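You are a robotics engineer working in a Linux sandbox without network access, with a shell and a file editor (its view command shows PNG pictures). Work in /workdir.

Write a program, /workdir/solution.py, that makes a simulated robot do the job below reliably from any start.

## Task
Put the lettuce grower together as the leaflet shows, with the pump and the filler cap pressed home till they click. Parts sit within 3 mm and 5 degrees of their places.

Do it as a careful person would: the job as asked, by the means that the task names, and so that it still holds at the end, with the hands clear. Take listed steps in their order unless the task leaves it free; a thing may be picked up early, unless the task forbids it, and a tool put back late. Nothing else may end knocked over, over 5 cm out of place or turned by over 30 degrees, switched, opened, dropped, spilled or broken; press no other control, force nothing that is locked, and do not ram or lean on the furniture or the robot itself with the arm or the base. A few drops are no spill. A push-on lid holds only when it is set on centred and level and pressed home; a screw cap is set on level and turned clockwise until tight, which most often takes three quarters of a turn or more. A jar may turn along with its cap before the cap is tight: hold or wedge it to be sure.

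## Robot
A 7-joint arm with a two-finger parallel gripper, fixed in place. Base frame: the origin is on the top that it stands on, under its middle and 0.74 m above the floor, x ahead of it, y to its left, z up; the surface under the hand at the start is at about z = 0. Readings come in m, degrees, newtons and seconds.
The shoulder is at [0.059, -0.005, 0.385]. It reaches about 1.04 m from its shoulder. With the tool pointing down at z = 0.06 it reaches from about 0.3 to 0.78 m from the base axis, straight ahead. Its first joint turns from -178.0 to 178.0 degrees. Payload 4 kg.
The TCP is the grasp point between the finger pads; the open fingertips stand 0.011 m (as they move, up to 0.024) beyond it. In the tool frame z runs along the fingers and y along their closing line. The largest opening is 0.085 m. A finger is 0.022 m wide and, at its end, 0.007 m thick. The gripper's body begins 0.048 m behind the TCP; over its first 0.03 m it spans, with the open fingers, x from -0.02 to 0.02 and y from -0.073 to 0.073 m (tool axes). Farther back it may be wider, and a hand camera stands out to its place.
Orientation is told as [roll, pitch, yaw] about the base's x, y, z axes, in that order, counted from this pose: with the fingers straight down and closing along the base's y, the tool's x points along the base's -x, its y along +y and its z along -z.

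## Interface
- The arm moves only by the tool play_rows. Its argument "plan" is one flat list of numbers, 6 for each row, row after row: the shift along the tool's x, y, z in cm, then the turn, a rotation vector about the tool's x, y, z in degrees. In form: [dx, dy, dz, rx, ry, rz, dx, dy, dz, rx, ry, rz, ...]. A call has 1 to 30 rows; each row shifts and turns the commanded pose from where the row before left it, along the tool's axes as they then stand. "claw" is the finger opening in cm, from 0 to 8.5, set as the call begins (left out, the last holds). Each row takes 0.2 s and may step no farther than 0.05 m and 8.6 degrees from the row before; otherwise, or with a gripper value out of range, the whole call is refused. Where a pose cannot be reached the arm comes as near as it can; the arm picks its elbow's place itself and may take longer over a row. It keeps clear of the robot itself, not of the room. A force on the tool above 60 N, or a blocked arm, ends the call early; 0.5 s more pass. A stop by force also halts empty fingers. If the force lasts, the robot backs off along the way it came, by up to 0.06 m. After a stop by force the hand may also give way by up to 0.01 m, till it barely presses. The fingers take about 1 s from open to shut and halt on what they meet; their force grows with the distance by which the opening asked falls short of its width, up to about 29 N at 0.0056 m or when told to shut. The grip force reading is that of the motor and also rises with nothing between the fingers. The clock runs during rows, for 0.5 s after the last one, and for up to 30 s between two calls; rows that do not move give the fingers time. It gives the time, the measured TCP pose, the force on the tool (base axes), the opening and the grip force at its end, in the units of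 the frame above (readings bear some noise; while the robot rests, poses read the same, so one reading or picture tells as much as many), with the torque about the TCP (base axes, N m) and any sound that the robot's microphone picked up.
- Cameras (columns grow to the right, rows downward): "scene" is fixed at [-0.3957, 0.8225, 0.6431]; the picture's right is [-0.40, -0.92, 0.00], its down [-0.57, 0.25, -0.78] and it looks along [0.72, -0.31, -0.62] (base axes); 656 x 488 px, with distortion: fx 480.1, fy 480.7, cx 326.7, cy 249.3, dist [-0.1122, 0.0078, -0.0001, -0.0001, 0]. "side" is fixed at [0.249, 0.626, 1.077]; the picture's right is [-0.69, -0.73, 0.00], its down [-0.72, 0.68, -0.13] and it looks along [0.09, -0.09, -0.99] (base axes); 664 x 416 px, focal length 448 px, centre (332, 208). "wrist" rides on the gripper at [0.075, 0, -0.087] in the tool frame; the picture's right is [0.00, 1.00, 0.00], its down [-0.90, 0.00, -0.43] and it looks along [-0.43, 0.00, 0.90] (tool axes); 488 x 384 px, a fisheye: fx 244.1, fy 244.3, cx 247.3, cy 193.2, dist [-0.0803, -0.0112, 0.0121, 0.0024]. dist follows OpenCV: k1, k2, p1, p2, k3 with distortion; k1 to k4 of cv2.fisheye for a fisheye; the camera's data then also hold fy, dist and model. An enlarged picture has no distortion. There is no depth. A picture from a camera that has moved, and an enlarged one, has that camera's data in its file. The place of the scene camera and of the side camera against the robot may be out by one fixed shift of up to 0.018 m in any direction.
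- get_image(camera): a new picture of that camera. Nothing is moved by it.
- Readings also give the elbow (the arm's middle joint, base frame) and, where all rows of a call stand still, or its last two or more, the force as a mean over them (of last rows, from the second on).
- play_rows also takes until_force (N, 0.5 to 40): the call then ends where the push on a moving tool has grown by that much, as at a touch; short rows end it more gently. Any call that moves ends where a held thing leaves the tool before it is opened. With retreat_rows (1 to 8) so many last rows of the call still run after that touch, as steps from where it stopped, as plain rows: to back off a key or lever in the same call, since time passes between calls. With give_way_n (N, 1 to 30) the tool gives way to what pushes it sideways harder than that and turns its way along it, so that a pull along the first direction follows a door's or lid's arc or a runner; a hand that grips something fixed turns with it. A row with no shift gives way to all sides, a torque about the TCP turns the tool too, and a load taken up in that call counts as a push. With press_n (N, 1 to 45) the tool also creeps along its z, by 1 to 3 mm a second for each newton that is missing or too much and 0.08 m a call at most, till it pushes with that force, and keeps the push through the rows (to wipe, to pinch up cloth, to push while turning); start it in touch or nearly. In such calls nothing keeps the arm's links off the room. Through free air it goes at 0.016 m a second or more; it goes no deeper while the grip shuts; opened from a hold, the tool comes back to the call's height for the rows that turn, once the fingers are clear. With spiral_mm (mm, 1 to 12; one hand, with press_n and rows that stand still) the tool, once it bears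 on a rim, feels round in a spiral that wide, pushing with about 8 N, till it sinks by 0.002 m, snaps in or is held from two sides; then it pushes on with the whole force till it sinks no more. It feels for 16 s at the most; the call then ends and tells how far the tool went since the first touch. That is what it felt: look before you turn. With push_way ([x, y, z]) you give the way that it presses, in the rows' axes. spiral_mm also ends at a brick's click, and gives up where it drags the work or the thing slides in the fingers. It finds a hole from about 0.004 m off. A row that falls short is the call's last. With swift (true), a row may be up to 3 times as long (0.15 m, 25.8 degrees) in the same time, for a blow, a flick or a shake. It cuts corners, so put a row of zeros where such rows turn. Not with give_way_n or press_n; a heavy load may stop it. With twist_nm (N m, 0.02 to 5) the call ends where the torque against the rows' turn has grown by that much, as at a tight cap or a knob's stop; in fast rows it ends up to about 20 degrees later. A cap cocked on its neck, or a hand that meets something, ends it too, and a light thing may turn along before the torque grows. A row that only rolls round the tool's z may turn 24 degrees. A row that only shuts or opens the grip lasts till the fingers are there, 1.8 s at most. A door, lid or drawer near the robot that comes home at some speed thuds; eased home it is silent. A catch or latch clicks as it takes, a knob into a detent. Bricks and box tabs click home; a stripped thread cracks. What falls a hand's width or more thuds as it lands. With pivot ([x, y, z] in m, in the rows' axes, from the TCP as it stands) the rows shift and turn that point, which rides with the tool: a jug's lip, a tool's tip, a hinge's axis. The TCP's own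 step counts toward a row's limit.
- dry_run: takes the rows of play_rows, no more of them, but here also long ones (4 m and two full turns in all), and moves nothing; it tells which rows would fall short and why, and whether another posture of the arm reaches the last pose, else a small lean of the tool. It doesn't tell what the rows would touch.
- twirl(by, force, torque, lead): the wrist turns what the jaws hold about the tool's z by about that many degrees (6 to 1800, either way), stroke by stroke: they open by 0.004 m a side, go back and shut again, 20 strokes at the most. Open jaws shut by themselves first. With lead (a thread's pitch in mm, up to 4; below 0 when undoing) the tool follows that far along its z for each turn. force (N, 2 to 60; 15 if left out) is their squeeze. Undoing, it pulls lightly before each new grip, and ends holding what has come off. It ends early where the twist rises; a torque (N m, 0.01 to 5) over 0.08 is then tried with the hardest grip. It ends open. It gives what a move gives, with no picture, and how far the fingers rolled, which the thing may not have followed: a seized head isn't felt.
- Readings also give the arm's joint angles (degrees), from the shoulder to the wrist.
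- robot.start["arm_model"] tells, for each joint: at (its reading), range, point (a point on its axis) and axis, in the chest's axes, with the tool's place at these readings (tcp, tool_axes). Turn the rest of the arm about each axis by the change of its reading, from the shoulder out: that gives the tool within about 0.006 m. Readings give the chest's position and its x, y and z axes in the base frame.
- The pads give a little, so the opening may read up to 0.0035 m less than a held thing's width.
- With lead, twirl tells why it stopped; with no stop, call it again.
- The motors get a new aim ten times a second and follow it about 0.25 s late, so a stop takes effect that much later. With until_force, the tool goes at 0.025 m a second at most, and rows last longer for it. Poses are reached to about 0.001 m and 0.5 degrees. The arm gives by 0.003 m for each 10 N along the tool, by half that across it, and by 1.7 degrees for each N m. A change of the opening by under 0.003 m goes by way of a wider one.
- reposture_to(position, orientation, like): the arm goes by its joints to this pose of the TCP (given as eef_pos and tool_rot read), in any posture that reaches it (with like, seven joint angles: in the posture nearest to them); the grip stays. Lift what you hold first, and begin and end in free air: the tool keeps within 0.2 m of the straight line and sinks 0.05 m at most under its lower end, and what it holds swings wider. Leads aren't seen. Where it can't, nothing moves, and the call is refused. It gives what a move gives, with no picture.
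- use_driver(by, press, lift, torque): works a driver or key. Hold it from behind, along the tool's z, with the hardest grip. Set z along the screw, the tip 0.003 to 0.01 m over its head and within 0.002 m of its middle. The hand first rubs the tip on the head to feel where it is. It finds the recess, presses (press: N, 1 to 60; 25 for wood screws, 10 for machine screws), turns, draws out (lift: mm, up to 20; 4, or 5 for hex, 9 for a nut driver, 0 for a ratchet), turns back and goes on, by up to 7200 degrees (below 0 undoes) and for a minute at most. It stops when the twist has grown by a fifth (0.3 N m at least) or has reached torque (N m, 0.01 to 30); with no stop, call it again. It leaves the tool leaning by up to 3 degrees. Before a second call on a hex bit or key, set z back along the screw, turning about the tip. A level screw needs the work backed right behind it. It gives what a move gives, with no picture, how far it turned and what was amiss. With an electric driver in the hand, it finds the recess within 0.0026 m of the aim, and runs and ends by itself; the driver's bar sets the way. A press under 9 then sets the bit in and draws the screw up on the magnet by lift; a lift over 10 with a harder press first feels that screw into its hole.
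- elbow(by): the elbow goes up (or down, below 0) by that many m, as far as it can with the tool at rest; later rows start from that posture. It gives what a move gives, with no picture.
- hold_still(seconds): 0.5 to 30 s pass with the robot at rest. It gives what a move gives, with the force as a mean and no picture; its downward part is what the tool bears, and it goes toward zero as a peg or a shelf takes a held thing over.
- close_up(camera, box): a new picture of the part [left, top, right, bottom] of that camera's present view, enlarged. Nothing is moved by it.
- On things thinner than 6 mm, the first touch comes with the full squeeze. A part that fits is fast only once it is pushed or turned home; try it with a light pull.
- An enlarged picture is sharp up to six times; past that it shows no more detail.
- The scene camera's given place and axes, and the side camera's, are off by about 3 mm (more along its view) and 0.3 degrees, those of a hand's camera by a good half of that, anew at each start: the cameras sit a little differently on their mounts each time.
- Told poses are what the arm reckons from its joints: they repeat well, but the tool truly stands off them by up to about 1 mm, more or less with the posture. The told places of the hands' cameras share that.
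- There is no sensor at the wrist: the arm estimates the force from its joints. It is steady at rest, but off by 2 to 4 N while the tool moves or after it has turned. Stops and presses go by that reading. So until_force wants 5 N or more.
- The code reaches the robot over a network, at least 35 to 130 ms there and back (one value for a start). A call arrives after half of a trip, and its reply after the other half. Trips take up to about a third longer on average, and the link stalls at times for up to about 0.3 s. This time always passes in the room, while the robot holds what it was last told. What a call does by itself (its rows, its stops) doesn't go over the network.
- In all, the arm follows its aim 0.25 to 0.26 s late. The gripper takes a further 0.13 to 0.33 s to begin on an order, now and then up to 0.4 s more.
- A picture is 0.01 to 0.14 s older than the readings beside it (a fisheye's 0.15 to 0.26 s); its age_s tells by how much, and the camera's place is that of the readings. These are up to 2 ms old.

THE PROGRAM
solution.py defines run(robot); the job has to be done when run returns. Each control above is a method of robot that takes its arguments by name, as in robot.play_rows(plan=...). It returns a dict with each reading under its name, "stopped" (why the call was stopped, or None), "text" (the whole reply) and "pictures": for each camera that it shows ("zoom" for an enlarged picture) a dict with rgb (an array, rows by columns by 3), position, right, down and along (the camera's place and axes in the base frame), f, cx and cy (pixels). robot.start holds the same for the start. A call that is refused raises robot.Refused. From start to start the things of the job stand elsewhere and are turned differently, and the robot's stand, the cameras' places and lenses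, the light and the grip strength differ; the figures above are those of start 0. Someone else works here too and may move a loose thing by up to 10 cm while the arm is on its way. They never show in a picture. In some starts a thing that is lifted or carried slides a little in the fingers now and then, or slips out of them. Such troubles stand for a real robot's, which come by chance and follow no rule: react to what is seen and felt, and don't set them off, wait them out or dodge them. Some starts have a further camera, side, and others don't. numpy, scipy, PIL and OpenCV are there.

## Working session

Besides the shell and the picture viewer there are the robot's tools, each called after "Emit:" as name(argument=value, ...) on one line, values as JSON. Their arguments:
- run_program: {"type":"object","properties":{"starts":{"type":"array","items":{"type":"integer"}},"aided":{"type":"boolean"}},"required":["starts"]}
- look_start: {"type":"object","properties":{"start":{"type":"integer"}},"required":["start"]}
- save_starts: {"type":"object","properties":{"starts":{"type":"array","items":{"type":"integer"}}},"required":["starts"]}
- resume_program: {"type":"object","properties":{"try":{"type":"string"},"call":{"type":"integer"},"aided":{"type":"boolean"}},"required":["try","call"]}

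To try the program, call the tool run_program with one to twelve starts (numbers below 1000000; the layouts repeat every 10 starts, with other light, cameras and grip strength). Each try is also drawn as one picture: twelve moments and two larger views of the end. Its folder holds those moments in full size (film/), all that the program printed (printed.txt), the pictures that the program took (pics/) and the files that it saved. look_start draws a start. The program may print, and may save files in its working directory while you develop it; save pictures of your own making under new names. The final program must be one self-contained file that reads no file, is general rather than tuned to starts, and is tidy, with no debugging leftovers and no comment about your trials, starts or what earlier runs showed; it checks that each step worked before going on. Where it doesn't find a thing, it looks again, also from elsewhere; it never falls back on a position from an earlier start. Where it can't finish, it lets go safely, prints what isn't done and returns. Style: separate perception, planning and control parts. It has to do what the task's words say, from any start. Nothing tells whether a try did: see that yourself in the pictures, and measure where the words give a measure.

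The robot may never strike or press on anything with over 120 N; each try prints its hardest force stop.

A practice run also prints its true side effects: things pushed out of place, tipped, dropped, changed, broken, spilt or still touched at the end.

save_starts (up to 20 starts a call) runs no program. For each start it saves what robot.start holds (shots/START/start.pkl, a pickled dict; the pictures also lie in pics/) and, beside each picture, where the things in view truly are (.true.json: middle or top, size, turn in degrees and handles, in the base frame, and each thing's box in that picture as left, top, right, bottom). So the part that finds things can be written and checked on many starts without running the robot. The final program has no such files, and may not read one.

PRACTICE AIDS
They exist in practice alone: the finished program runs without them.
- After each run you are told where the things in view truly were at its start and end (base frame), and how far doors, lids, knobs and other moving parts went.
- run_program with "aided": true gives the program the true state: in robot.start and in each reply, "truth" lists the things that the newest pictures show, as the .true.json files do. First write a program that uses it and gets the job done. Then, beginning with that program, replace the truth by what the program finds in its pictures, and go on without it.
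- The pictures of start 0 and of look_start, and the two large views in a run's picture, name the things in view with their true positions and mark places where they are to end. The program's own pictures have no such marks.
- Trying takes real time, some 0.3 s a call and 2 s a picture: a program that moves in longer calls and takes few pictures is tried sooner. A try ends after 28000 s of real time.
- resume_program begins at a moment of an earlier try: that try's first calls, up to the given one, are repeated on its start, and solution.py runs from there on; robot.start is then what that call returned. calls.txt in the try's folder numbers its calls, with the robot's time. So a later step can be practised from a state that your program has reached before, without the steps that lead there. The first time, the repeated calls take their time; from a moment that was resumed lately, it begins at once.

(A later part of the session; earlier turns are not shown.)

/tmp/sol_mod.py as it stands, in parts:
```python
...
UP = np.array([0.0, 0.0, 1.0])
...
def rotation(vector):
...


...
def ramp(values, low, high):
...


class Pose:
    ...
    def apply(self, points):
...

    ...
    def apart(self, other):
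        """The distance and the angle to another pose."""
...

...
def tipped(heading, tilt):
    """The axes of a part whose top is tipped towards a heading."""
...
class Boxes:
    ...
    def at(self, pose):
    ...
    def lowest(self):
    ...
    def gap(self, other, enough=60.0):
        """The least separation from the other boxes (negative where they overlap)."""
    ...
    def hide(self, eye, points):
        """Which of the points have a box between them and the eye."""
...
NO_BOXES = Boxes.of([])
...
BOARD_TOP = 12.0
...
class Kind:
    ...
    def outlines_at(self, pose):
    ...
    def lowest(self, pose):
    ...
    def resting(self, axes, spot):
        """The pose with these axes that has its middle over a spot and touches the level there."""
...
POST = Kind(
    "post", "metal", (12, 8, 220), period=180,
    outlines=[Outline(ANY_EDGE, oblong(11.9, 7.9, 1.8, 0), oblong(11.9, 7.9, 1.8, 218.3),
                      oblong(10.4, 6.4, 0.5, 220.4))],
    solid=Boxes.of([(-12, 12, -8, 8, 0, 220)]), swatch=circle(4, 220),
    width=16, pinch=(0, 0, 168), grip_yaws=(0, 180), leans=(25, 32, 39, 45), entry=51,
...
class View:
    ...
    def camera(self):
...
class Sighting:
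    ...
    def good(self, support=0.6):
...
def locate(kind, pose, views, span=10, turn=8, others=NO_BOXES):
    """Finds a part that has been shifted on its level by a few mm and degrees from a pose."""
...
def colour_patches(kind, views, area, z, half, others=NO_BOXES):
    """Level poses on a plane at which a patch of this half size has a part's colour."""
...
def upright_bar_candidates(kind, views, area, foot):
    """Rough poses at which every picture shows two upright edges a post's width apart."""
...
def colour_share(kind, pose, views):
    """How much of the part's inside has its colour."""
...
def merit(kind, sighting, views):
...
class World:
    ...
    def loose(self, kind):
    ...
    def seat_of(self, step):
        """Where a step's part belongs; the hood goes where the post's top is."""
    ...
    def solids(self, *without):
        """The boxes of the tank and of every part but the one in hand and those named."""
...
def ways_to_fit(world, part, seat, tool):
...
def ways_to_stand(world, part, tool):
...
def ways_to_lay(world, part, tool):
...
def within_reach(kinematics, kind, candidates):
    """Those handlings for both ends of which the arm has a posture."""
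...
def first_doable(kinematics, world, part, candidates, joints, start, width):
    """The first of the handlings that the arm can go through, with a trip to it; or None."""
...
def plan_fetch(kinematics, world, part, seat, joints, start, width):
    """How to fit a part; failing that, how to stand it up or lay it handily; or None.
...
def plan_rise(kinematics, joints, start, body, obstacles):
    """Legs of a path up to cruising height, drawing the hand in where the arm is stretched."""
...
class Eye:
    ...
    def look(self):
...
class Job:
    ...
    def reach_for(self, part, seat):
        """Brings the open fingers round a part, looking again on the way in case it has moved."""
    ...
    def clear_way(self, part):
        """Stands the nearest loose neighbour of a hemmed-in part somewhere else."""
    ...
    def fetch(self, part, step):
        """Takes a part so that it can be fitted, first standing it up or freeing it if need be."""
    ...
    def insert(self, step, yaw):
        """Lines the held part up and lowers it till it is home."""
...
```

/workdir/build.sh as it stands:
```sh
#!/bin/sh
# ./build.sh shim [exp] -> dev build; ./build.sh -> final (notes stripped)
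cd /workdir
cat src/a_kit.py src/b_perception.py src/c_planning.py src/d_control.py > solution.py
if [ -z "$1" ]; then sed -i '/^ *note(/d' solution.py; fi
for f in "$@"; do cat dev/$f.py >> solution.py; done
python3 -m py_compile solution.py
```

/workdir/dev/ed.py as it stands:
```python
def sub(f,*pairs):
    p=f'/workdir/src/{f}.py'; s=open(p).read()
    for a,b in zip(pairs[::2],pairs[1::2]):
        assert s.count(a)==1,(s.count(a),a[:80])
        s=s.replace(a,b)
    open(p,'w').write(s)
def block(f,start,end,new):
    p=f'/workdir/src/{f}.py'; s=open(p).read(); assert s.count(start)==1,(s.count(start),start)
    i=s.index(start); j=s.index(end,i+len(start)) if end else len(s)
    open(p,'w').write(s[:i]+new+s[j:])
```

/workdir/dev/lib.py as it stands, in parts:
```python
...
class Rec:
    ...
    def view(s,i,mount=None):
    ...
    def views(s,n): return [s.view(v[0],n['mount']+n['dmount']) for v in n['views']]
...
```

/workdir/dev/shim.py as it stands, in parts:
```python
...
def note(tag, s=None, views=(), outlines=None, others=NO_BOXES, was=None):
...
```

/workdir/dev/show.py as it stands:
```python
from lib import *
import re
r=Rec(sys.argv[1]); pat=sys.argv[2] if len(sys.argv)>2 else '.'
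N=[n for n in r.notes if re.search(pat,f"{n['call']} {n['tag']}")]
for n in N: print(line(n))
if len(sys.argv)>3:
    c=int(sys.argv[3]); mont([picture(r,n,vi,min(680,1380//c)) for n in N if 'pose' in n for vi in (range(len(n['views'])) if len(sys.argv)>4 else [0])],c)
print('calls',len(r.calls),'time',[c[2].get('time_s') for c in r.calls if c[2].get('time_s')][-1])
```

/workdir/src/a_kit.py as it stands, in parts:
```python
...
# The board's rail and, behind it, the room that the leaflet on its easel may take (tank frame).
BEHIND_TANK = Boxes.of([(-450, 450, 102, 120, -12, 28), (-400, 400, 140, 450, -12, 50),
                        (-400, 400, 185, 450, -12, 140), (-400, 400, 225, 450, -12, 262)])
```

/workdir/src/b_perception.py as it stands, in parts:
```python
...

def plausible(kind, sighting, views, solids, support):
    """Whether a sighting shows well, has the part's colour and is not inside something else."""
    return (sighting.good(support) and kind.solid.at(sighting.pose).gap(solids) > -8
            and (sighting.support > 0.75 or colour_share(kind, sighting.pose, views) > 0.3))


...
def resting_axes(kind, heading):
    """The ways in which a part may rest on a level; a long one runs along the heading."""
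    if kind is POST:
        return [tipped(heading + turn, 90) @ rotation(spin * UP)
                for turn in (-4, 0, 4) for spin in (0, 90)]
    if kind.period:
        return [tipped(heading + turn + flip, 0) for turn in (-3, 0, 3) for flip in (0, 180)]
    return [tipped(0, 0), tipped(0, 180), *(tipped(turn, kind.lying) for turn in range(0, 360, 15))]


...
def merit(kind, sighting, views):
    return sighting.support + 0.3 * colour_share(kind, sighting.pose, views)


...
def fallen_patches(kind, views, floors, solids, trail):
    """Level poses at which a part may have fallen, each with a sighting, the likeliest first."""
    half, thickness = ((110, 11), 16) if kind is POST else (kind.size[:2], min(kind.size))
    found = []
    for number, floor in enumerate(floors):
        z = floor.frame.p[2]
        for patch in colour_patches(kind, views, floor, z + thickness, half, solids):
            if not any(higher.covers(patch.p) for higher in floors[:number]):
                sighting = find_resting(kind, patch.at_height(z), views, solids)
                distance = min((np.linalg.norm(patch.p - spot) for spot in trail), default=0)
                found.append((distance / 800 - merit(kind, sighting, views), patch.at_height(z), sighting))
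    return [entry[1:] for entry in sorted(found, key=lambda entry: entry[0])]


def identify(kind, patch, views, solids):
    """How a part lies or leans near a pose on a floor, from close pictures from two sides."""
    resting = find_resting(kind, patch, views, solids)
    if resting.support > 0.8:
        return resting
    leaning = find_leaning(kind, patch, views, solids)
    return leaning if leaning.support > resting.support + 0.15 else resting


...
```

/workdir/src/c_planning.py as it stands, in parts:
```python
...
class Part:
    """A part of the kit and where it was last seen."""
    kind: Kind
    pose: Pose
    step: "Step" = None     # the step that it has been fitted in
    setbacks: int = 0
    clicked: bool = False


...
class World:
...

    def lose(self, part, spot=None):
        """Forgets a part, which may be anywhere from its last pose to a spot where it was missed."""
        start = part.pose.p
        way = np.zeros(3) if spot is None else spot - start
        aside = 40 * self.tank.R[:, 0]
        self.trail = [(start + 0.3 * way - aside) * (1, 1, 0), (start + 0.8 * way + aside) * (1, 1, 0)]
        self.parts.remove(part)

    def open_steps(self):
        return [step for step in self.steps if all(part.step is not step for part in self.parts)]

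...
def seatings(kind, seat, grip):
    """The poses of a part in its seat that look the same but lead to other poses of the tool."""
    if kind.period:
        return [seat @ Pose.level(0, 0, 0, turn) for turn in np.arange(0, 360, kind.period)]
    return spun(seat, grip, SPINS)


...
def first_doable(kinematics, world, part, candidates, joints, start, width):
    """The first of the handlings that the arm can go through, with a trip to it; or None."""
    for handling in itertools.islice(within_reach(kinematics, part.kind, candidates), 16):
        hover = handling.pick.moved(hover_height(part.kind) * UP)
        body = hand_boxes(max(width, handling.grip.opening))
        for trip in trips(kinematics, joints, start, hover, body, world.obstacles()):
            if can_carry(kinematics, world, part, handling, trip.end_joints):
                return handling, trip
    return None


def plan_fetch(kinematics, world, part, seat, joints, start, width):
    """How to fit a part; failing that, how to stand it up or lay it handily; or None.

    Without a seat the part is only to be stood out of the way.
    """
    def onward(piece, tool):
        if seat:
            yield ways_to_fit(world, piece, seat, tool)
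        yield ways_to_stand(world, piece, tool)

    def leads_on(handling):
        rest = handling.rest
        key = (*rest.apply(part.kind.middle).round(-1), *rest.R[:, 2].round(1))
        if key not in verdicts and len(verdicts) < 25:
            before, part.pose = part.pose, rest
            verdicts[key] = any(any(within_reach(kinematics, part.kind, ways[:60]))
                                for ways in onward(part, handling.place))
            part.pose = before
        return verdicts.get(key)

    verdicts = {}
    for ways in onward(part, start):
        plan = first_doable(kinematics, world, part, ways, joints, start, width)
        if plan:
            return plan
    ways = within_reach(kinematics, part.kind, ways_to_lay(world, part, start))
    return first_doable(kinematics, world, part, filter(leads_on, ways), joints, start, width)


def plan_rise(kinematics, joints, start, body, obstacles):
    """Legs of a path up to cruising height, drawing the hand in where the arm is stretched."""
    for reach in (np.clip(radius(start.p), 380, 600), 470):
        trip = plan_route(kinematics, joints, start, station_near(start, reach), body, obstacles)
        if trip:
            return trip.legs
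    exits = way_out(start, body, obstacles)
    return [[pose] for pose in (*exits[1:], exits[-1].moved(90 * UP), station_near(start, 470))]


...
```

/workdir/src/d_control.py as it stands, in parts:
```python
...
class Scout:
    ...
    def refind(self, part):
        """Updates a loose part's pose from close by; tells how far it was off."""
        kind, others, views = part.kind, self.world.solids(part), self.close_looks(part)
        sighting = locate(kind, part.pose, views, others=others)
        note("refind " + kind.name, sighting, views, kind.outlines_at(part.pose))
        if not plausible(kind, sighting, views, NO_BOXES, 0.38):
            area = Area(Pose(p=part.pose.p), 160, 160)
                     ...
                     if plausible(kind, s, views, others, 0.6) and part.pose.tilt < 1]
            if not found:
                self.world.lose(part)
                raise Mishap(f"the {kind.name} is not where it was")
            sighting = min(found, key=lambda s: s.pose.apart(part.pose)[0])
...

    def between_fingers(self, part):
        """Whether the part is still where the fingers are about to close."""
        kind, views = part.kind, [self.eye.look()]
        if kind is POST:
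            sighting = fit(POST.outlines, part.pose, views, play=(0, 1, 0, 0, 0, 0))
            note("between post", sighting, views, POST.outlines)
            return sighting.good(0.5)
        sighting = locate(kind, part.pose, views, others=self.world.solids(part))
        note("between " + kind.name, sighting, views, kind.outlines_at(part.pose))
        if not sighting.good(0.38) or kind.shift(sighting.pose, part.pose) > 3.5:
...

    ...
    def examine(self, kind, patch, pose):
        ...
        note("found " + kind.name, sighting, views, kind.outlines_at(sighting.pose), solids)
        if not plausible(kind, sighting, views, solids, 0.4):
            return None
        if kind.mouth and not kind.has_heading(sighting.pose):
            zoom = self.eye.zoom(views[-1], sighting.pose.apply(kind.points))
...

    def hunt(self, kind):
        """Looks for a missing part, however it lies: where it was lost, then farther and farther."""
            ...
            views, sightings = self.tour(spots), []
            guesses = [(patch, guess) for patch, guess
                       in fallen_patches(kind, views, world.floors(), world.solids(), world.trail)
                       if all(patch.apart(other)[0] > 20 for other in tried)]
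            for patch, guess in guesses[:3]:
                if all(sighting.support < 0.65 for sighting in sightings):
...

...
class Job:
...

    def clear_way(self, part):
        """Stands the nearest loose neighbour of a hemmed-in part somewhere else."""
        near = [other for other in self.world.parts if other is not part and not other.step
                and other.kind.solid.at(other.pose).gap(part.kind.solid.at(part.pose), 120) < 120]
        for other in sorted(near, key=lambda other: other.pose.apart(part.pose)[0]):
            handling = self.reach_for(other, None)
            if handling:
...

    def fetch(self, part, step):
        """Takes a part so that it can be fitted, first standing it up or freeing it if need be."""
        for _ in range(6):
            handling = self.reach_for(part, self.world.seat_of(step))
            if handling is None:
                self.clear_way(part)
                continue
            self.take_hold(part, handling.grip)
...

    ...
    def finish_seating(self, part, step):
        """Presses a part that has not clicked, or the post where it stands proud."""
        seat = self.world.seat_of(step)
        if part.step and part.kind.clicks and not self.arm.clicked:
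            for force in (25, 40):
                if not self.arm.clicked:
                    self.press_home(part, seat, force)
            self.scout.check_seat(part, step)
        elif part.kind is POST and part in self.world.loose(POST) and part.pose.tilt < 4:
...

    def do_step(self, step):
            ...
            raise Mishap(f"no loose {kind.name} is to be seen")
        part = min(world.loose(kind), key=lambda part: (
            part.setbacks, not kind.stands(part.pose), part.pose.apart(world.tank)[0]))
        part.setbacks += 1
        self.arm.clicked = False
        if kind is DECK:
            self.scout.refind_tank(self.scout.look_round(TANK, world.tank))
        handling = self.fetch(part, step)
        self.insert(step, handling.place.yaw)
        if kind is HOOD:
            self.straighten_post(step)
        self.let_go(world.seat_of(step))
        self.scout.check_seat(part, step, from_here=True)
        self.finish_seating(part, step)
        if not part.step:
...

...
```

View /workdir/v.png

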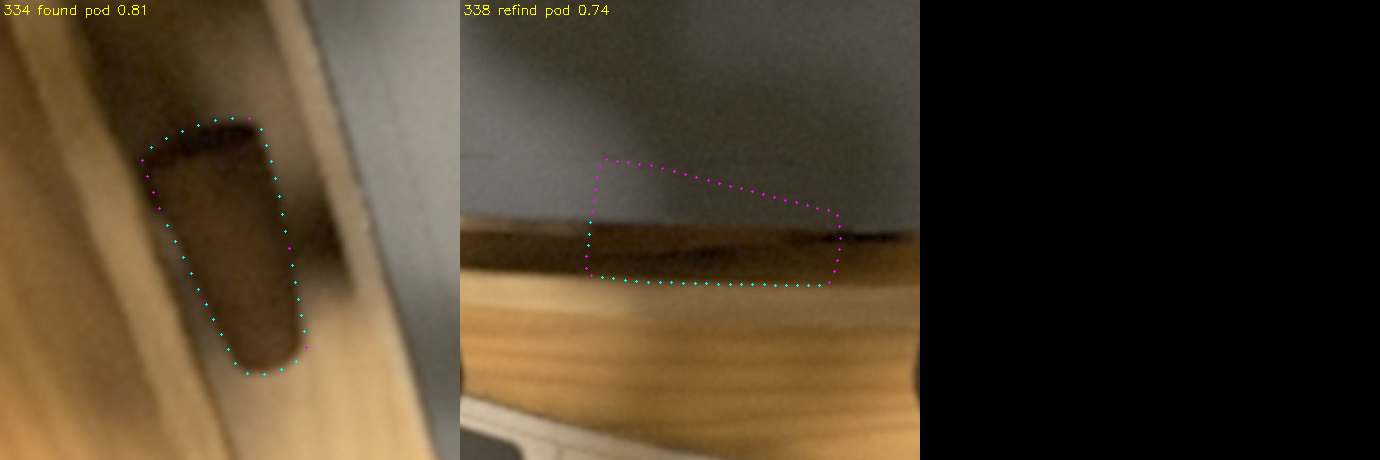

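```bash
cd /workdir/dev && cat > /tmp/e7.py <<'EOF'
import sys; sys.path.insert(0,'/workdir/dev')
from ed import *
sub('a_kit','(-450, 450, 102, 120, -12, 28)','(-450, 450, 107, 121, -12, 27)')
sub('b_perception','''        return [tipped(heading + turn, 90) @ rotation(spin * UP)
                for turn in (-4, 0, 4) for spin in (0, 90)]
''','''        return [*(tipped(heading + turn, 90) @ rotation(spin * UP)
                  for turn in (-4, 0, 4) for spin in (0, 90)),
                *(tipped(yaw, 0) for yaw in range(0, 180, 15))]
''','''    if kind.period:
        return [rotation(tilt * rotation(way * UP)[0]) @ axes
''','''    if kind is POST:
        return [tipped(heading + turn, tilt) @ rotation(spin * UP)
                for turn in (-8, 0, 8) for tilt in range(55, 126, 5) for spin in (0, 90)]
    if kind.period:
        return [rotation(tilt * rotation(way * UP)[0]) @ axes
''','''    return sighting.support + 0.3 * colour_share(kind, sighting.pose, views)
''','''    """How likely a sighting is to be the part."""
    return (sighting.support * ramp(sighting.seen, 0, 0.45) * (kind.lowest(sighting.pose) > -4)
            + 0.3 * colour_share(kind, sighting.pose, views))
''','''    return leaning if leaning.support > resting.support + 0.15 else resting
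''','''    return leaning if merit(kind, leaning, views) > merit(kind, resting, views) + 0.15 else resting
''','''        for patch in colour_patches(kind, views, floor, z + thickness, half, solids):
''','''        patches = colour_patches(kind, views, floor, z + thickness, half, solids)
        if kind is POST and z == BOARD_TOP:
            patches += upright_bar_candidates(kind, views, floor, z)[::4]
        for patch in patches:
''','''def plausible(''','''def is_hidden(kind, pose, view, others):
    """Whether other things stand between the camera and much of a part."""
    return others.hide(view.camera.p, pose.apply(kind.points)).mean() > 0.4


def plausible(''')
sub('c_planning','''    def lose(self, part, spot=None):''','''    def knows(self, kind, pose):
        """Whether a known part of this kind's colour is where a part at this pose would be."""
        return any(np.linalg.norm(part.pose.apply(part.kind.middle) - pose.apply(kind.middle)) < 22
                   for part in self.parts if part.kind.colour == kind.colour)

    def lose(self, part, spot=None):''')
sub('d_control','''        sighting = locate(kind, part.pose, views, others=others)
        note("refind "''','''        if is_hidden(kind, part.pose, views[0], others):
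            return 0.0
        sighting = locate(kind, part.pose, views, others=others)
        note("refind "''','''            if not found:
                self.world.lose(part)
''','''            if not found:
''','''        kind, views = part.kind, [self.eye.look()]
        if kind is POST:
''','''        kind, views, others = part.kind, [self.eye.look()], self.world.solids(part)
        if is_hidden(kind, part.pose, views[0], others):
            return True
        if kind is POST:
''','locate(kind, part.pose, views, others=self.world.solids(part))\n        note("between "','locate(kind, part.pose, views, others=others)\n        note("between "',
'''        if not plausible(kind, sighting, views, solids, 0.4):
            return None
''','''        if not plausible(kind, sighting, views, NO_BOXES, 0.4) or self.world.knows(kind, sighting.pose):
            return None
''','''    def hunt(self, kind):''','''    def take_stock(self, views):
        """Sees whether the small parts near where one was lost have been pushed or knocked over."""
        world = self.world
        for part in [part for part in world.parts if not part.step and not part.kind.period]:
            if any(np.linalg.norm(part.pose.p - spot) < 130 for spot in world.trail):
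                sighting = locate(part.kind, part.pose, views, span=14, others=world.solids(part))
                note("stock " + part.kind.name, sighting, views, part.kind.outlines_at(part.pose))
                if sighting.good(0.45):
                    part.pose = sighting.pose
                elif sighting.seen > 0.4:
                    world.parts.remove(part)

    def hunt(self, kind):''','''            guesses = [(patch, guess) for patch, guess
''','''            if spots is world.trail:
                self.take_stock(views)
            guesses = [(patch, guess) for patch, guess
''','if all(patch.apart(other)[0] > 20 for other in tried)]','if all(patch.apart(other)[0] > 20 for other in tried)\n                       and not world.knows(kind, guess.pose)]',
'''        handling = self.fetch(part, step)
        self.insert''','''        try:
            handling = self.fetch(part, step)
        except Mishap:
            if not world.held and part in world.parts:
                world.lose(part)
            raise
        self.insert''')
EOF
python3 /tmp/e7.py; cd .. ; ./build.sh shim x3
```

```text
(no output)
```

Emit:
run_program(starts=[31,32,33], aided=true)

```text
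start 31: the program ran to its end; ended at 731 s after 435 calls; force stops 0; side effects: none; picture: runs/029_start31/film.png
truly, at the start (base frame, m): grow deck middle [0.138, 0.298, 0.027], turned -90.0 degrees; net basket middle [0.572, 0.203, 0.04], turned -180.0 degrees; seed pod middle [0.567, 0.293, 0.043], turned -180.0 degrees; clear dome middle [0.452, 0.403, 0.031], turned -180.0 degrees; net basket middle [0.652, 0.203, 0.04], turned -180.0 degrees; seed pod middle [0.647, 0.293, 0.043], turned -180.0 degrees; clear dome middle [0.537, 0.403, 0.031], turned -180.0 degrees; net basket middle [0.732, 0.203, 0.04], turned -180.0 degrees; seed pod middle [0.727, 0.293, 0.043], turned -180.0 degrees; clear dome middle [0.622, 0.403, 0.031], turned -180.0 degrees; lamp post middle [0.737, 0.403, 0.122], turned -180.0 degrees; lamp hood middle [-0.012, 0.303, 0.024], turned -90.0 degrees; water pump middle [0.267, 0.398, 0.036], turned -180.0 degrees; filler cap middle [0.347, 0.398, 0.02], turned -180.0 degrees; grower leaflet middle [0.454, -0.032, 0.133], turned 166.0 degrees; grower tank middle [0.372, 0.245, 0.051], turned -180.0 degrees
truly, at the end (base frame, m): grow deck middle [0.373, 0.258, 0.097], turned 180.0 degrees; net basket middle [0.331, 0.258, 0.082], turned 180.0 degrees; seed pod middle [0.331, 0.258, 0.089], turned -179.0 degrees; clear dome middle [0.332, 0.258, 0.116], turned 180.0 degrees; net basket middle [0.401, 0.258, 0.082], turned 179.0 degrees; seed pod middle [0.401, 0.257, 0.089], turned 180.0 degrees; clear dome middle [0.402, 0.258, 0.116], turned -105.0 degrees; net basket middle [0.471, 0.259, 0.082], turned -180.0 degrees; seed pod middle [0.47, 0.258, 0.089], turned -28.0 degrees; clear dome middle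 [0.471, 0.258, 0.116], turned 180.0 degrees; lamp post middle [0.737, 0.403, 0.122], turned -180.0 degrees; lamp hood middle [-0.012, 0.303, 0.024], turned -90.0 degrees; water pump middle [0.274, 0.258, 0.044], turned -180.0 degrees; filler cap middle [0.268, 0.258, 0.102], turned 180.0 degrees; grower tank middle [0.372, 0.245, 0.051], turned 180.0 degrees; grower board middle [0.362, 0.303, 0.019], turned -180.0 degrees
30 Setback with the pump: the pump has left the fingers
106 Setback with the filler cap: the filler cap has left the fingers
173 Setback with the basket: the basket has left the fingers
281 Setback with the pod: the pod has left the fingers
372 Setback with the dome: the dome has left the fingers
The grower is put together.

start 32: the program ran to its end; ended at 896 s after 500 calls; force stops 0; side effects: none; picture: runs/029_start32/film.png
truly, at the start (base frame, m): grow deck middle [0.088, 0.448, 0.027], turned -90.0 degrees; net basket middle [0.522, 0.353, 0.04], turned -180.0 degrees; seed pod middle [0.517, 0.443, 0.043], turned -180.0 degrees; clear dome middle [0.402, 0.553, 0.031], turned -180.0 degrees; net basket middle [0.602, 0.353, 0.04], turned -180.0 degrees; seed pod middle [0.597, 0.443, 0.043], turned -180.0 degrees; clear dome middle [0.487, 0.553, 0.031], turned -180.0 degrees; net basket middle [0.682, 0.353, 0.04], turned -180.0 degrees; seed pod middle [0.677, 0.443, 0.043], turned -180.0 degrees; clear dome middle [0.572, 0.553, 0.031], turned -180.0 degrees; lamp post middle [0.687, 0.553, 0.122], turned -180.0 degrees; lamp hood middle [-0.061, 0.453, 0.024], turned -90.0 degrees; water pump middle [0.217, 0.548, 0.036], turned -180.0 degrees; filler cap middle [0.297, 0.548, 0.02], turned -180.0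 degrees; grower leaflet middle [0.386, 0.108, 0.133], turned 167.0 degrees; grower tank middle [0.322, 0.395, 0.051], turned -180.0 degrees
truly, at the end (base frame, m): grow deck middle [0.323, 0.408, 0.097], turned -180.0 degrees; net basket middle [0.281, 0.407, 0.082], turned 179.0 degrees; seed pod middle [0.28, 0.407, 0.089], turned 180.0 degrees; clear dome middle [0.281, 0.407, 0.116], turned 180.0 degrees; net basket middle [0.351, 0.408, 0.082], turned -160.0 degrees; seed pod middle [0.35, 0.408, 0.089], turned 179.0 degrees; clear dome middle [0.351, 0.408, 0.116], turned -163.0 degrees; net basket middle [0.422, 0.408, 0.082], turned -168.0 degrees; seed pod middle [0.422, 0.407, 0.089], turned 140.0 degrees; clear dome middle [0.423, 0.408, 0.116], turned -180.0 degrees; lamp post middle [0.687, 0.553, 0.122], turned -180.0 degrees; lamp hood middle [-0.061, 0.453, 0.024], turned -90.0 degrees; water pump middle [0.224, 0.408, 0.044], turned -180.0 degrees; filler cap middle [0.218, 0.408, 0.102], turned -179.0 degrees; grower tank middle [0.322, 0.395, 0.051], turned 180.0 degrees; grower board middle [0.312, 0.453, 0.019], turned -180.0 degrees
31 Setback with the pump: the pump has left the fingers
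111 Setback with the filler cap: the filler cap has left the fingers
176 Setback with the basket: the basket has left the fingers
222 Setback with the basket: the basket has left the fingers
339 Setback with the pod: the pod has left the fingers
436 Setback with the dome: the dome has left the fingers
The grower is put together.

start 33: the program ran to its end; ended at 2158 s after 1128 calls; force stops 0; side effects: none; picture: runs/029_start33/film.png
truly, at the start (base frame, m): grow deck middle [0.138, 0.298, 0.027], turned -90.0 degrees; net basket middle [0.572, 0.203, 0.04], turned -180.0 degrees; seed pod middle [0.567, 0.293, 0.043], turned -180.0 degrees; clear dome middle [0.452, 0.403, 0.031], turned -180.0 degrees; net basket middle [0.652, 0.203, 0.04], turned -180.0 degrees; seed pod middle [0.647, 0.293, 0.043], turned -180.0 degrees; clear dome middle [0.537, 0.403, 0.031], turned -180.0 degrees; net basket middle [0.732, 0.203, 0.04], turned -180.0 degrees; seed pod middle [0.727, 0.293, 0.043], turned -180.0 degrees; clear dome middle [0.622, 0.403, 0.031], turned -180.0 degrees; lamp post middle [0.737, 0.403, 0.122], turned -180.0 degrees; lamp hood middle [-0.012, 0.303, 0.024], turned -90.0 degrees; water pump middle [0.267, 0.398, 0.036], turned -180.0 degrees; filler cap middle [0.347, 0.398, 0.02], turned -180.0 degrees; grower leaflet middle [0.457, -0.038, 0.133], turned 163.0 degrees; grower tank middle [0.372, 0.245, 0.051], turned -180.0 degrees
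truly, at the end (base frame, m): grow deck middle [0.372, 0.259, 0.097], turned 180.0 degrees; net basket middle [0.406, 0.257, 0.106], turned 177.0 degrees; seed pod middle [0.567, 0.293, 0.043], turned -180.0 degrees; clear dome middle [0.452, 0.403, 0.031], turned -180.0 degrees; net basket middle [0.33, 0.259, 0.082], turned 180.0 degrees; seed pod middle [0.647, 0.293, 0.043], turned -180.0 degrees; clear dome middle [0.537, 0.403, 0.031], turned -180.0 degrees; net basket middle [0.313, 0.409, 0.04], turned -176.0 degrees; seed pod middle [0.727, 0.293, 0.043], turned -180.0 degrees; clear dome middle [0.622, 0.403, 0.031], turned -180.0 degrees; lamp post middle [0.737, 0.403, 0.122], turned -180.0 degrees; lamp hood middle [-0.012, 0.303, 0.024], turned -90.0 degrees; water pump middle [0.274, 0.258, 0.044], turned -180.0 degrees; filler cap middle [0.267, 0.259, 0.102], turned 179.0 degrees; grower tank middle [0.372, 0.245, 0.051], turned 180.0 degrees; grower board middle [0.362, 0.303, 0.019], turned -180.0 degrees
30 Setback with the pump: the pump has left the fingers
125 Setback with the filler cap: the filler cap has left the fingers
173 Setback with the basket: the basket has left the fingers
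329 Setback with the basket: the basket cannot be taken the right way up
465 Setback with the basket: the basket cannot be taken the right way up
601 Setback with the basket: the basket cannot be taken the right way up
733 Setback with the basket: the basket cannot be taken the right way up
865 Setback with the basket: the basket cannot be taken the right way up
993 Setback with the basket: the basket cannot be taken the right way up
1124 Setback with the basket: the basket cannot be taken the right way up
Not fitted: basket, basket, pod, pod, pod, dome, dome, dome
```

```bash
cd /workdir/dev && for r in 029_start31 029_start32; do python3 show.py $r '^\d+ (found|mouth|drop|set|free|moved|stock|spiral|press)' | cut -c1-130; done; python3 show.py 029_start33 '^(\d\d|1\d\d|2[0-2]\d) (found|mouth|drop|set|free|moved|stock|spiral|press|guess)' | cut -c1-130;  python3 show.py 029_start33 '^(1[7-9]\d) (free|verify|found)' 4 all >/dev/null
```

```text
  30 dropped: pump row 3/14
  40 stock filler cap  s1.00 f1.00 v1.00 err [ 2.  -1.2  0. ] y0.0 tilt 0.0/0
  44 found pump        s0.97 f0.96 v1.00 err [ 1.4 -1.7 -0. ] y0.0 tilt 0.0/0
 106 dropped: filler cap row 2/16
 116 stock dome        s0.66 f0.55 v1.00 err [2.6 0.1 0. ] y0.0 tilt 0.0/0
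 120 found filler cap  s0.98 f0.96 v1.00 err [ 1.5 -1.2 -0. ] y0.0 tilt 0.0/0
 121 mouth filler cap  s0.26 f0.10 v1.00 err [-1.  -2.5 -0. ] y0.0 tilt 180.0/0
 173 dropped: basket row 12/17
 183 free basket       s0.23 f0.09 v1.00 err [-33.1   2.4 -39. ] y0.0 tilt 1.6/0 d [7.  3.7 1.5]
 191 found basket      s0.91 f0.84 v1.00 err [ 0.7 -1.4 -0.5] y0.0 tilt 0.0/0
 281 dropped: pod row 2/17
 292 stock dome        s0.51 f0.48 v1.00 err [ 3.8 -2.6  0. ] y0.0 tilt 0.0/0
 296 found pod         s0.96 f0.94 v1.00 err [ 1.5 -2.   1. ] y0.0 tilt 84.0/86
 313 set down: 1.1 [-0.9, -0.6, 1.1]
 320 found pod         s1.00 f1.00 v1.00 err [ 1.  -0.7 -0. ] y0.0 tilt 0.0/0
 372 dropped: dome row 7/17
 382 free dome         s0.15 f0.08 v1.00 err [ 72.8 -13.   17.9] y0.0 tilt 14.1/0 d [ 0.8 -8.2 18.5]
 387 free dome         s0.94 f0.82 v1.00 err [ 0.2 -1.   0.1] y0.0 tilt 0.3/0 d [0.6 0.1 0.1]
 395 found dome        s0.89 f0.83 v1.00 err [ 1.  -1.5 -0. ] y0.0 tilt 0.0/0
calls 434 time 731.2
  31 dropped: pump row 4/14
  41 free pump         s0.35 f0.06 v1.00 err [   0.7 -141.1   16.8] y0.0 tilt 23.7/0 d [-16.1  -2.3  10.8]
  49 found pump        s0.98 f0.98 v1.00 err [ 0.1 -0.5  0. ] y0.0 tilt 0.0/0
 111 dropped: filler cap row 2/13
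 121 stock dome        s0.65 f0.56 v1.00 err [ 1.1  0.1 -0. ] y0.0 tilt 0.0/0
 125 found filler cap  s1.00 f1.00 v1.00 err [-0.1 -1.2  0. ] y0.0 tilt 0.0/0
 126 mouth filler cap  s0.26 f0.10 v1.00 err [-0.6 -4.3  0. ] y0.0 tilt 180.0/0
 186 stock basket      s0.80 f0.64 v1.00 err [ 0.6 -2.  -0.5] y0.0 tilt 0.0/0
 186 stock pod         s0.89 f0.75 v1.00 err [ 0.2 -1.7 -0. ] y0.0 tilt 0.0/0
 186 stock pod         s0.94 f0.87 v1.00 err [-0.  -1.7 -0. ] y0.0 tilt 0.0/0
 186 stock pod         s1.00 f1.00 v1.00 err [ 0.5 -1.4 -0. ] y0.0 tilt 0.0/0
 190 found basket      s0.94 f0.90 v1.00 err [-0.4 -0.8 -0.5] y0.0 tilt 0.0/0
 222 dropped: basket row 10/17
 232 free basket       s0.22 f0.03 v1.00 err [ 67.3  -0.6 -13.2] y0.0 tilt 6.4/0 d [ -4.   -0.2 -12.5]
 236 stock pod         s0.88 f0.79 v1.00 err [-0.1 -1.2 -0. ] y0.0 tilt 0.0/0
 240 found basket      s0.91 f0.78 v0.54 err [-0.8 -0.8 -0.1] y0.0 tilt 75.0/75
 258 set down: 0.6 [0.3, -0.7, 1.4]
 267 found basket      s0.86 f0.81 v1.00 err [ 0.9 -0.4 -0.5] y0.0 tilt 0.0/0
 339 dropped: pod row 13/17
 349 free pod          s0.56 f0.13 v1.00 err [72.3 -2.9 -7.5] y0.0 tilt 2.4/0 d [ 2.7 -0.8 -7.5]
 357 found pod         s0.87 f0.84 v1.00 err [ 0.2 -1.3  1. ] y0.0 tilt 84.0/85
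 373 set down: 1.5 [0.7, -1.7, -0.1]
 382 found pod         s1.00 f1.00 v1.00 err [-0.3 -0.1 -0. ] y0.0 tilt 0.0/0
 436 dropped: dome row 9/17
 446 free dome         s0.33 f0.12 v1.00 err [-49.6 -46.4  18.8] y0.0 tilt 19.2/0 d [ 2.1  6.4 16.9]
 451 free dome         s0.91 f0.82 v1.00 err [ 0.2 -0.5 -0.2] y0.0 tilt 0.5/0 d [ 0.2 -0.4 -0.2]
 459 found dome        s0.85 f0.76 v1.00 err [-0.2 -1.2  0. ] y0.0 tilt 0.0/0
calls 499 time 895.7
  30 dropped: pump row 2/14
  40 stock filler cap  s1.00 f1.00 v1.00 err [-0.3 -0.5  0. ] y0.0 tilt 0.0/0
  40 guess pump        s0.97 f0.96 v1.00 err [-0.4 -0.9  0. ] y0.0 tilt 0.0/0
  44 found pump        s0.98 f0.97 v1.00 err [-0.8 -1.1  0. ] y0.0 tilt 0.0/0
  62 moved base tank   s0.54 f0.49 v0.83 err [-0.6 -0.7  0. ] y-0.1 tilt 0.0/0
  71 moved base tank   s0.53 f0.46 v0.82 err [-0.7 -0.7  0. ] y-0.1 tilt 0.0/0
 125 dropped: filler cap row 5/16
 135 stock dome        s0.63 f0.53 v1.00 err [0.4 1.  0. ] y0.0 tilt 0.0/0
 135 guess filler cap  s1.00 f1.00 v1.00 err [-0.  -0.1  0. ] y0.0 tilt 0.0/0
 139 found filler cap  s0.98 f0.96 v1.00 err [-0.9 -0.3  0. ] y0.0 tilt 0.0/0
 140 mouth filler cap  s0.26 f0.10 v1.00 err [-2.6 -2.2  0. ] y0.0 tilt 180.0/0
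 173 dropped: basket row 12/17
 183 free basket       s0.21 f0.01 v1.00 err [-80.3   1.5 -28. ] y0.0 tilt 3.0/51 d [-2.7 -0.8 -3.5]
 187 guess basket      s0.56 f0.39 v0.56 err [-1.5  1.7  7.9] y0.0 tilt 75.0/51
 191 found basket      s0.82 f0.41 v0.44 err [-0.8 -1.7 -1. ] y0.0 tilt 49.4/51
 223 set down: 0.3 [-0.6, 1.4, 0.0]
 229 found basket      s0.92 f0.86 v1.00 err [-0.4 -0.7 -0.5] y0.0 tilt 0.0/0
calls 1127 time 2158.3
```

View /workdir/v.png

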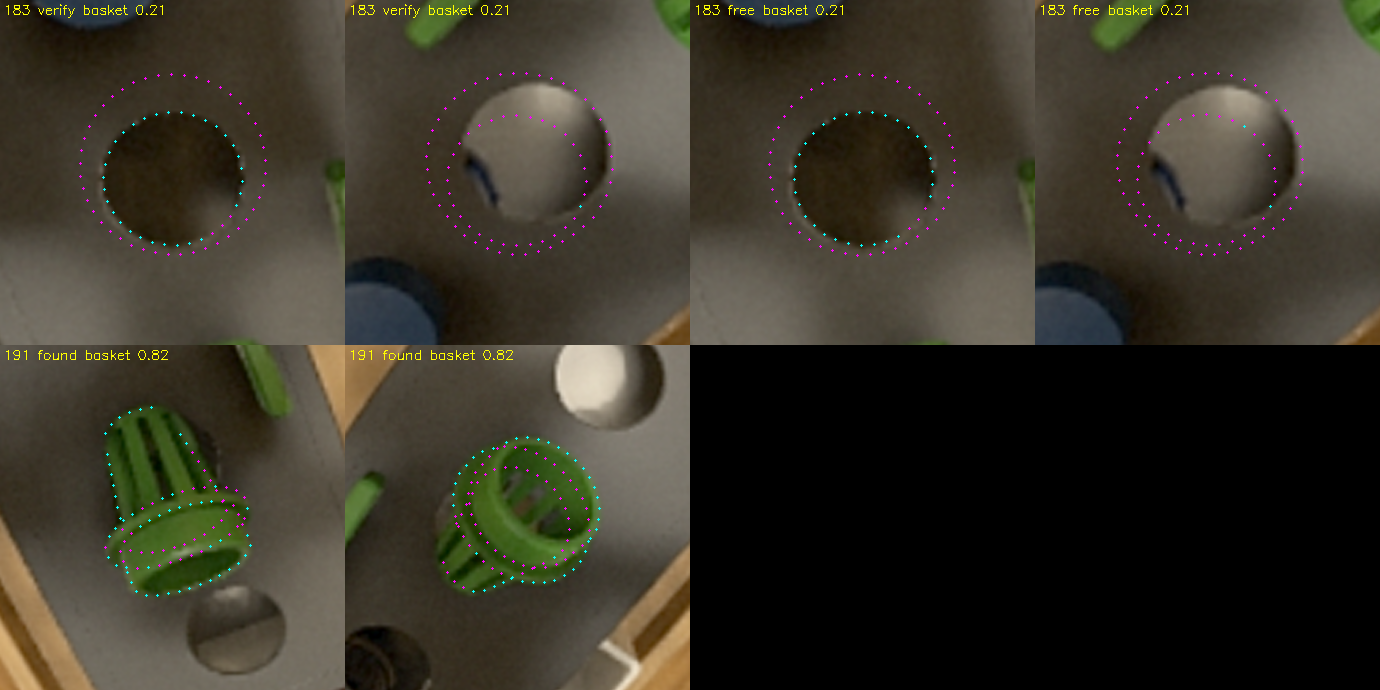

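```bash
cd /workdir/dev && cat > /tmp/e8.py <<'EOF'
import sys; sys.path.insert(0,'/workdir/dev')
from ed import *
sub('c_planning','''    setbacks: int = 0
''','')
block('c_planning','def plan_fetch(','def plan_rise(','''def plan_fetch(kinematics, world, part, seat, joints, start, width):
    """How to fit a part; failing that, how to stand it or lay it more handily; or None.

    Without a seat the part is only to be stood out of the way.
    """
    def options(tool):
        yield ways_to_fit(world, part, seat, tool) if seat else []
        yield ways_to_stand(world, part, tool)
        yield ways_to_lay(world, part, tool)

    def leads_on(handling):
        rest = handling.rest
        stands = part.kind.stands(rest)
        if handling.fits or stands and not seat:
            return True
        key = (*rest.apply(part.kind.middle).round(-1), *rest.R[:, 2].round(1))
        if key not in verdicts and len(verdicts) < 25:
            before, part.pose = part.pose, rest
            verdicts[key] = any(any(within_reach(kinematics, part.kind, ways[:60]))
                                for ways in itertools.islice(options(handling.place), 2 - stands))
            part.pose = before
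        return verdicts.get(key)

    for ways in options(start):
        verdicts = {}
        ways = filter(leads_on, within_reach(kinematics, part.kind, ways))
        plan = first_doable(kinematics, world, part, ways, joints, start, width)
        if plan:
            return plan
    return None


''')
sub('c_planning','for handling in itertools.islice(within_reach(kinematics, part.kind, candidates), 16):','for handling in itertools.islice(candidates, 16):',
'''    def open_steps(self):''','''    def next_part(self, kind):
        """The loose part to take next: one that has fallen, else the one nearest to the tank."""
        return min(self.loose(kind), key=lambda part: (
            part.pose.tilt < 5 and part.pose.p[2] < BOARD_TOP + 5, part.pose.apart(self.tank)[0]))

    def in_the_way(self, part, seat):
        """The other loose parts that are close to a part's seat or to the part, the closest first."""
        zone = part.kind.solid.at(seat) + part.kind.solid.at(part.pose)
        gaps = {other: other.kind.solid.at(other.pose).gap(zone, 100)
                for other in self.parts if other is not part and not other.step}
        return sorted((other for other in gaps if gaps[other] < 100), key=gaps.get)

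    def open_steps(self):''')
sub('d_control','''        part = min(world.loose(kind), key=lambda part: (
            part.setbacks, not kind.stands(part.pose), part.pose.apart(world.tank)[0]))
        part.setbacks += 1
''','''        part = world.next_part(kind)
''','''    def clear_way(self, part):
        """Stands the nearest loose neighbour of a hemmed-in part somewhere else."""
        near = [other for other in self.world.parts if other is not part and not other.step
                and other.kind.solid.at(other.pose).gap(part.kind.solid.at(part.pose), 120) < 120]
        for other in sorted(near, key=lambda other: other.pose.apart(part.pose)[0]):
''','''    def clear_way(self, part, seat):
        """Stands a loose neighbour that hems in a part or its seat somewhere else."""
        for other in self.world.in_the_way(part, seat):
''','''        for _ in range(6):
            handling = self.reach_for(part, self.world.seat_of(step))
            if handling is None:
                self.clear_way(part)
''','''        seat = self.world.seat_of(step)
        for _ in range(5):
            handling = self.reach_for(part, seat)
            if handling is None:
                self.clear_way(part, seat)
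''')
EOF
python3 /tmp/e8.py; sed -i 's/^DROPS = .*/DROPS = [POST, HOOD]/; s/^SEED = .*/SEED = 0; LAST = 0/' x3.py; cd .. ; ./build.sh shim x3; cd dev; time python3 t_plan.py 029_start33 250 basket; cat plan_fall.py
```

```text
 250 found basket      s0.91 f0.85 v1.00 err [-1.  -1.4 -0.5] y0.0 tilt 0.0/0
local [-33.8   2.5  93. ] [-0.8 -0.   0.7]
side 864 [(8.0, 48, 178), (8.0, 48, 178), (8.0, 48, 169), (8.0, 48, 169), (7.8, 48, 170)]
lift 2640 [(8.0, 48, 178), (8.0, 48, 178), (8.0, 48, 169), (8.0, 48, 169), (7.8, 48, 170)]
(False, array([418.4, 256.3, 125.4]), np.float64(160.54264667643912), np.float64(48.0), array([313.3, 407.5,  12. ]), np.float64(0.0)) 1.9925358295440674
from plan_test import *
rng=np.random.default_rng(int(sys.argv[1])); bad=0
for trial in range(int(sys.argv[2])):
    off=((0,0),(50,-150))[rng.integers(2)]; w=world_for(*off); steps=leaflet_steps()
    i=rng.choice([i for i,s in enumerate(steps) if s.kind.lying and (len(sys.argv)<4 or s.kind.name in sys.argv[3])])
    for s in steps[:i]:
        p=min(w.loose(s.kind),key=lambda p:p.pose.apart(w.tank)[0]); p.pose=w.tank@s.seat; p.step=s
    kind=steps[i].kind; part=min(w.loose(kind),key=lambda p:p.pose.apart(w.tank)[0]); seat=w.tank@steps[i].seat; home=part.pose.p
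    tilt=180 if kind in(CAP,DOME,BASKET) and rng.random()<0.35 else kind.lying
    while True:
        xy=(home+(seat.p-home)*rng.random()**2+rng.normal(0,45,3))[:2]
        part.pose=kind.resting(tipped(rng.uniform(-180,180),tilt)@rotation(90*UP*(kind is POST)),np.array([*xy,12]))
        if kind.solid.at(part.pose).gap(w.obstacles(part))>0 and np.abs(w.tank.inverse().apply([*xy,0])[:2]/(140,62)).max()>1: break
    tool=Pose(hand_axes(-100),polar(azimuth(part.pose.p),480,350)); J=K.posture(tool,-20)
    out=f"{'AB'[off[0]>0]} {kind.name:6.6s} {part.pose.p[:2].round()} h{part.pose.yaw:4.0f} t{tilt:3.0f} gap {kind.solid.at(part.pose).gap(w.obstacles(part)):2.0f}"
    try:
        for n in range(4):
            h,J,tool,txt=play(w,part,seat,J,tool)
            if h.fits and kind is not POST: break
            out+=' '+txt
            if h.fits: break
        else: out+=' LOOP'; bad+=1
    except Mishap as m: out+=' FAIL'; bad+=1
    print(out,flush=True)
print('bad',bad)
real	0m3.332s
user	0m3.413s
sys	0m0.116s
```

Emit:
run_program(starts=[34,39,40], aided=true)

```text
start 34: the program ran to its end; ended at 1256 s after 621 calls; force stops 0; side effects: none; picture: runs/030_start34/film.png
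truly, at the start (base frame, m): grow deck middle [0.138, 0.298, 0.027], turned -90.0 degrees; net basket middle [0.572, 0.203, 0.04], turned -180.0 degrees; seed pod middle [0.567, 0.293, 0.043], turned -180.0 degrees; clear dome middle [0.452, 0.403, 0.031], turned -180.0 degrees; net basket middle [0.652, 0.203, 0.04], turned -180.0 degrees; seed pod middle [0.647, 0.293, 0.043], turned -180.0 degrees; clear dome middle [0.537, 0.403, 0.031], turned -180.0 degrees; net basket middle [0.732, 0.203, 0.04], turned -180.0 degrees; seed pod middle [0.727, 0.293, 0.043], turned -180.0 degrees; clear dome middle [0.622, 0.403, 0.031], turned -180.0 degrees; lamp post middle [0.737, 0.403, 0.122], turned -180.0 degrees; lamp hood middle [-0.012, 0.303, 0.024], turned -90.0 degrees; water pump middle [0.267, 0.398, 0.036], turned -180.0 degrees; filler cap middle [0.347, 0.398, 0.02], turned -180.0 degrees; grower tank middle [0.372, 0.245, 0.051], turned -180.0 degrees; grower board middle [0.362, 0.303, 0.019], turned -180.0 degrees
truly, at the end (base frame, m): grow deck middle [0.372, 0.259, 0.097], turned 180.0 degrees; net basket middle [0.331, 0.259, 0.082], turned 180.0 degrees; seed pod middle [0.33, 0.259, 0.089], turned -180.0 degrees; clear dome middle [0.332, 0.26, 0.116], turned -180.0 degrees; net basket middle [0.401, 0.26, 0.082], turned -176.0 degrees; seed pod middle [0.399, 0.26, 0.089], turned 180.0 degrees; clear dome middle [0.4, 0.26, 0.116], turned 180.0 degrees; net basket middle [0.471, 0.259, 0.082], turned -180.0 degrees; seed pod middle [0.471, 0.26, 0.089], turned 179.0 degrees; clear dome middle [0.472, 0.26, 0.116], turned 180.0 degrees; lamp post middle [0.581, 0.309, 0.122], turned -171.0 degrees; lamp hood middle [-0.012, 0.303, 0.024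], turned -90.0 degrees; water pump middle [0.274, 0.259, 0.044], turned -179.0 degrees; filler cap middle [0.267, 0.259, 0.102], turned 168.0 degrees; grower tank middle [0.372, 0.245, 0.051], turned 180.0 degrees; grower board middle [0.362, 0.303, 0.019], turned -180.0 degrees
27 Setback with the pump: the pump has left the fingers
56 Setback with the pump: the fingers have not closed on the pump
356 Setback with the post: the post has left the fingers
437 Setback with the post: no loose post is to be seen
457 Setback with the post: the post is not where it was
485 Setback with the post: the post is not where it was
551 Setback with the post: no loose post is to be seen
589 Setback with the post: no grip on the post is free and within reach
618 Setback with the post: the post is not where it was
Not fitted: post, hood

start 39: the program ran to its end; ended at 626 s after 388 calls; force stops 0; side effects: none; picture: runs/030_start39/film.png
truly, at the start (base frame, m): grow deck middle [0.088, 0.448, 0.027], turned -90.0 degrees; net basket middle [0.522, 0.353, 0.04], turned -180.0 degrees; seed pod middle [0.517, 0.443, 0.043], turned -180.0 degrees; clear dome middle [0.402, 0.553, 0.031], turned -180.0 degrees; net basket middle [0.602, 0.353, 0.04], turned -180.0 degrees; seed pod middle [0.597, 0.443, 0.043], turned -180.0 degrees; clear dome middle [0.487, 0.553, 0.031], turned -180.0 degrees; net basket middle [0.682, 0.353, 0.04], turned -180.0 degrees; seed pod middle [0.677, 0.443, 0.043], turned -180.0 degrees; clear dome middle [0.572, 0.553, 0.031], turned -180.0 degrees; lamp post middle [0.687, 0.553, 0.122], turned -180.0 degrees; lamp hood middle [-0.061, 0.453, 0.024], turned -90.0 degrees; water pump middle [0.217, 0.548, 0.036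], turned -180.0 degrees; filler cap middle [0.297, 0.548, 0.02], turned -180.0 degrees; grower tank middle [0.322, 0.395, 0.051], turned -180.0 degrees; grower board middle [0.312, 0.453, 0.019], turned -180.0 degrees
truly, at the end (base frame, m): grow deck middle [0.322, 0.408, 0.097], turned 180.0 degrees; net basket middle [0.28, 0.409, 0.082], turned 180.0 degrees; seed pod middle [0.28, 0.409, 0.089], turned 179.0 degrees; clear dome middle [0.28, 0.409, 0.116], turned 180.0 degrees; net basket middle [0.35, 0.409, 0.082], turned -180.0 degrees; seed pod middle [0.349, 0.409, 0.089], turned 180.0 degrees; clear dome middle [0.35, 0.409, 0.116], turned 180.0 degrees; net basket middle [0.419, 0.408, 0.082], turned -179.0 degrees; seed pod middle [0.418, 0.408, 0.089], turned -179.0 degrees; clear dome middle [0.42, 0.408, 0.116], turned -178.0 degrees; lamp post middle [0.791, 0.515, 0.028], turned 70.0 degrees; lamp hood middle [-0.061, 0.453, 0.024], turned -90.0 degrees; water pump middle [0.224, 0.408, 0.044], turned 180.0 degrees; filler cap middle [0.217, 0.408, 0.102], turned 179.0 degrees; grower leaflet middle [0.388, 0.099, 0.133], turned 173.0 degrees; grower tank middle [0.322, 0.395, 0.051], turned -180.0 degrees
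303 Setback with the post: the post has left the fingers
334 Setback with the post: no grip on the post is free and within reach
344 Setback with the post: no grip on the post is free and within reach
354 Setback with the post: no grip on the post is free and within reach
364 Setback with the post: no grip on the post is free and within reach
374 Setback with the post: no grip on the post is free and within reach
384 Setback with the post: no grip on the post is free and within reach
Not fitted: post, hood

start 40: the program ran to its end; ended at 924 s after 468 calls; force stops 0; side effects: none; picture: runs/030_start40/film.png
truly, at the start (base frame, m): grow deck middle [0.088, 0.448, 0.027], turned -90.0 degrees; net basket middle [0.522, 0.353, 0.04], turned -180.0 degrees; seed pod middle [0.517, 0.443, 0.043], turned -180.0 degrees; clear dome middle [0.402, 0.553, 0.031], turned -180.0 degrees; net basket middle [0.602, 0.353, 0.04], turned -180.0 degrees; seed pod middle [0.597, 0.443, 0.043], turned -180.0 degrees; clear dome middle [0.487, 0.553, 0.031], turned -180.0 degrees; net basket middle [0.682, 0.353, 0.04], turned -180.0 degrees; seed pod middle [0.677, 0.443, 0.043], turned -180.0 degrees; clear dome middle [0.572, 0.553, 0.031], turned -180.0 degrees; lamp post middle [0.687, 0.553, 0.122], turned -180.0 degrees; lamp hood middle [-0.062, 0.453, 0.024], turned -90.0 degrees; water pump middle [0.217, 0.548, 0.036], turned -180.0 degrees; filler cap middle [0.297, 0.548, 0.02], turned -180.0 degrees; grower tank middle [0.322, 0.395, 0.051], turned -180.0 degrees; grower board middle [0.312, 0.453, 0.019], turned -180.0 degrees
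truly, at the end (base frame, m): grow deck middle [0.321, 0.408, 0.097], turned 180.0 degrees; net basket middle [0.28, 0.408, 0.082], turned 179.0 degrees; seed pod middle [0.28, 0.409, 0.089], turned -180.0 degrees; clear dome middle [0.28, 0.408, 0.116], turned 179.0 degrees; net basket middle [0.348, 0.409, 0.082], turned 179.0 degrees; seed pod middle [0.348, 0.41, 0.089], turned 180.0 degrees; clear dome middle [0.347, 0.409, 0.116], turned 179.0 degrees; net basket middle [0.419, 0.409, 0.082], turned 179.0 degrees; seed pod middle [0.418, 0.409, 0.089], turned 177.0 degrees; clear dome middle [0.419, 0.408, 0.116], turned 178.0 degrees; lamp post middle [0.369, 0.512, 0.083], turned -63.0 degrees; lamp hood middle [-0.062, 0.453, 0.024], turned -90.0 degrees; water pump middle [0.224, 0.408, 0.044], turned 180.0 degrees; filler cap middle [0.216, 0.408, 0.102], turned -180.0 degrees; grower tank middle [0.322, 0.395, 0.051], turned -180.0 degrees; grower leaflet middle [0.371, 0.114, 0.133], turned -169.0 degrees
279 Setback with the post: the post has left the fingers
317 Setback with the post: no grip on the post is free and within reach
384 Setback with the post: no loose post is to be seen
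402 Setback with the post: no grip on the post is free and within reach
428 Setback with the post: the post is not where it was
446 Setback with the post: no grip on the post is free and within reach
464 Setback with the post: no grip on the post is free and within reach
Not fitted: post, hood
```

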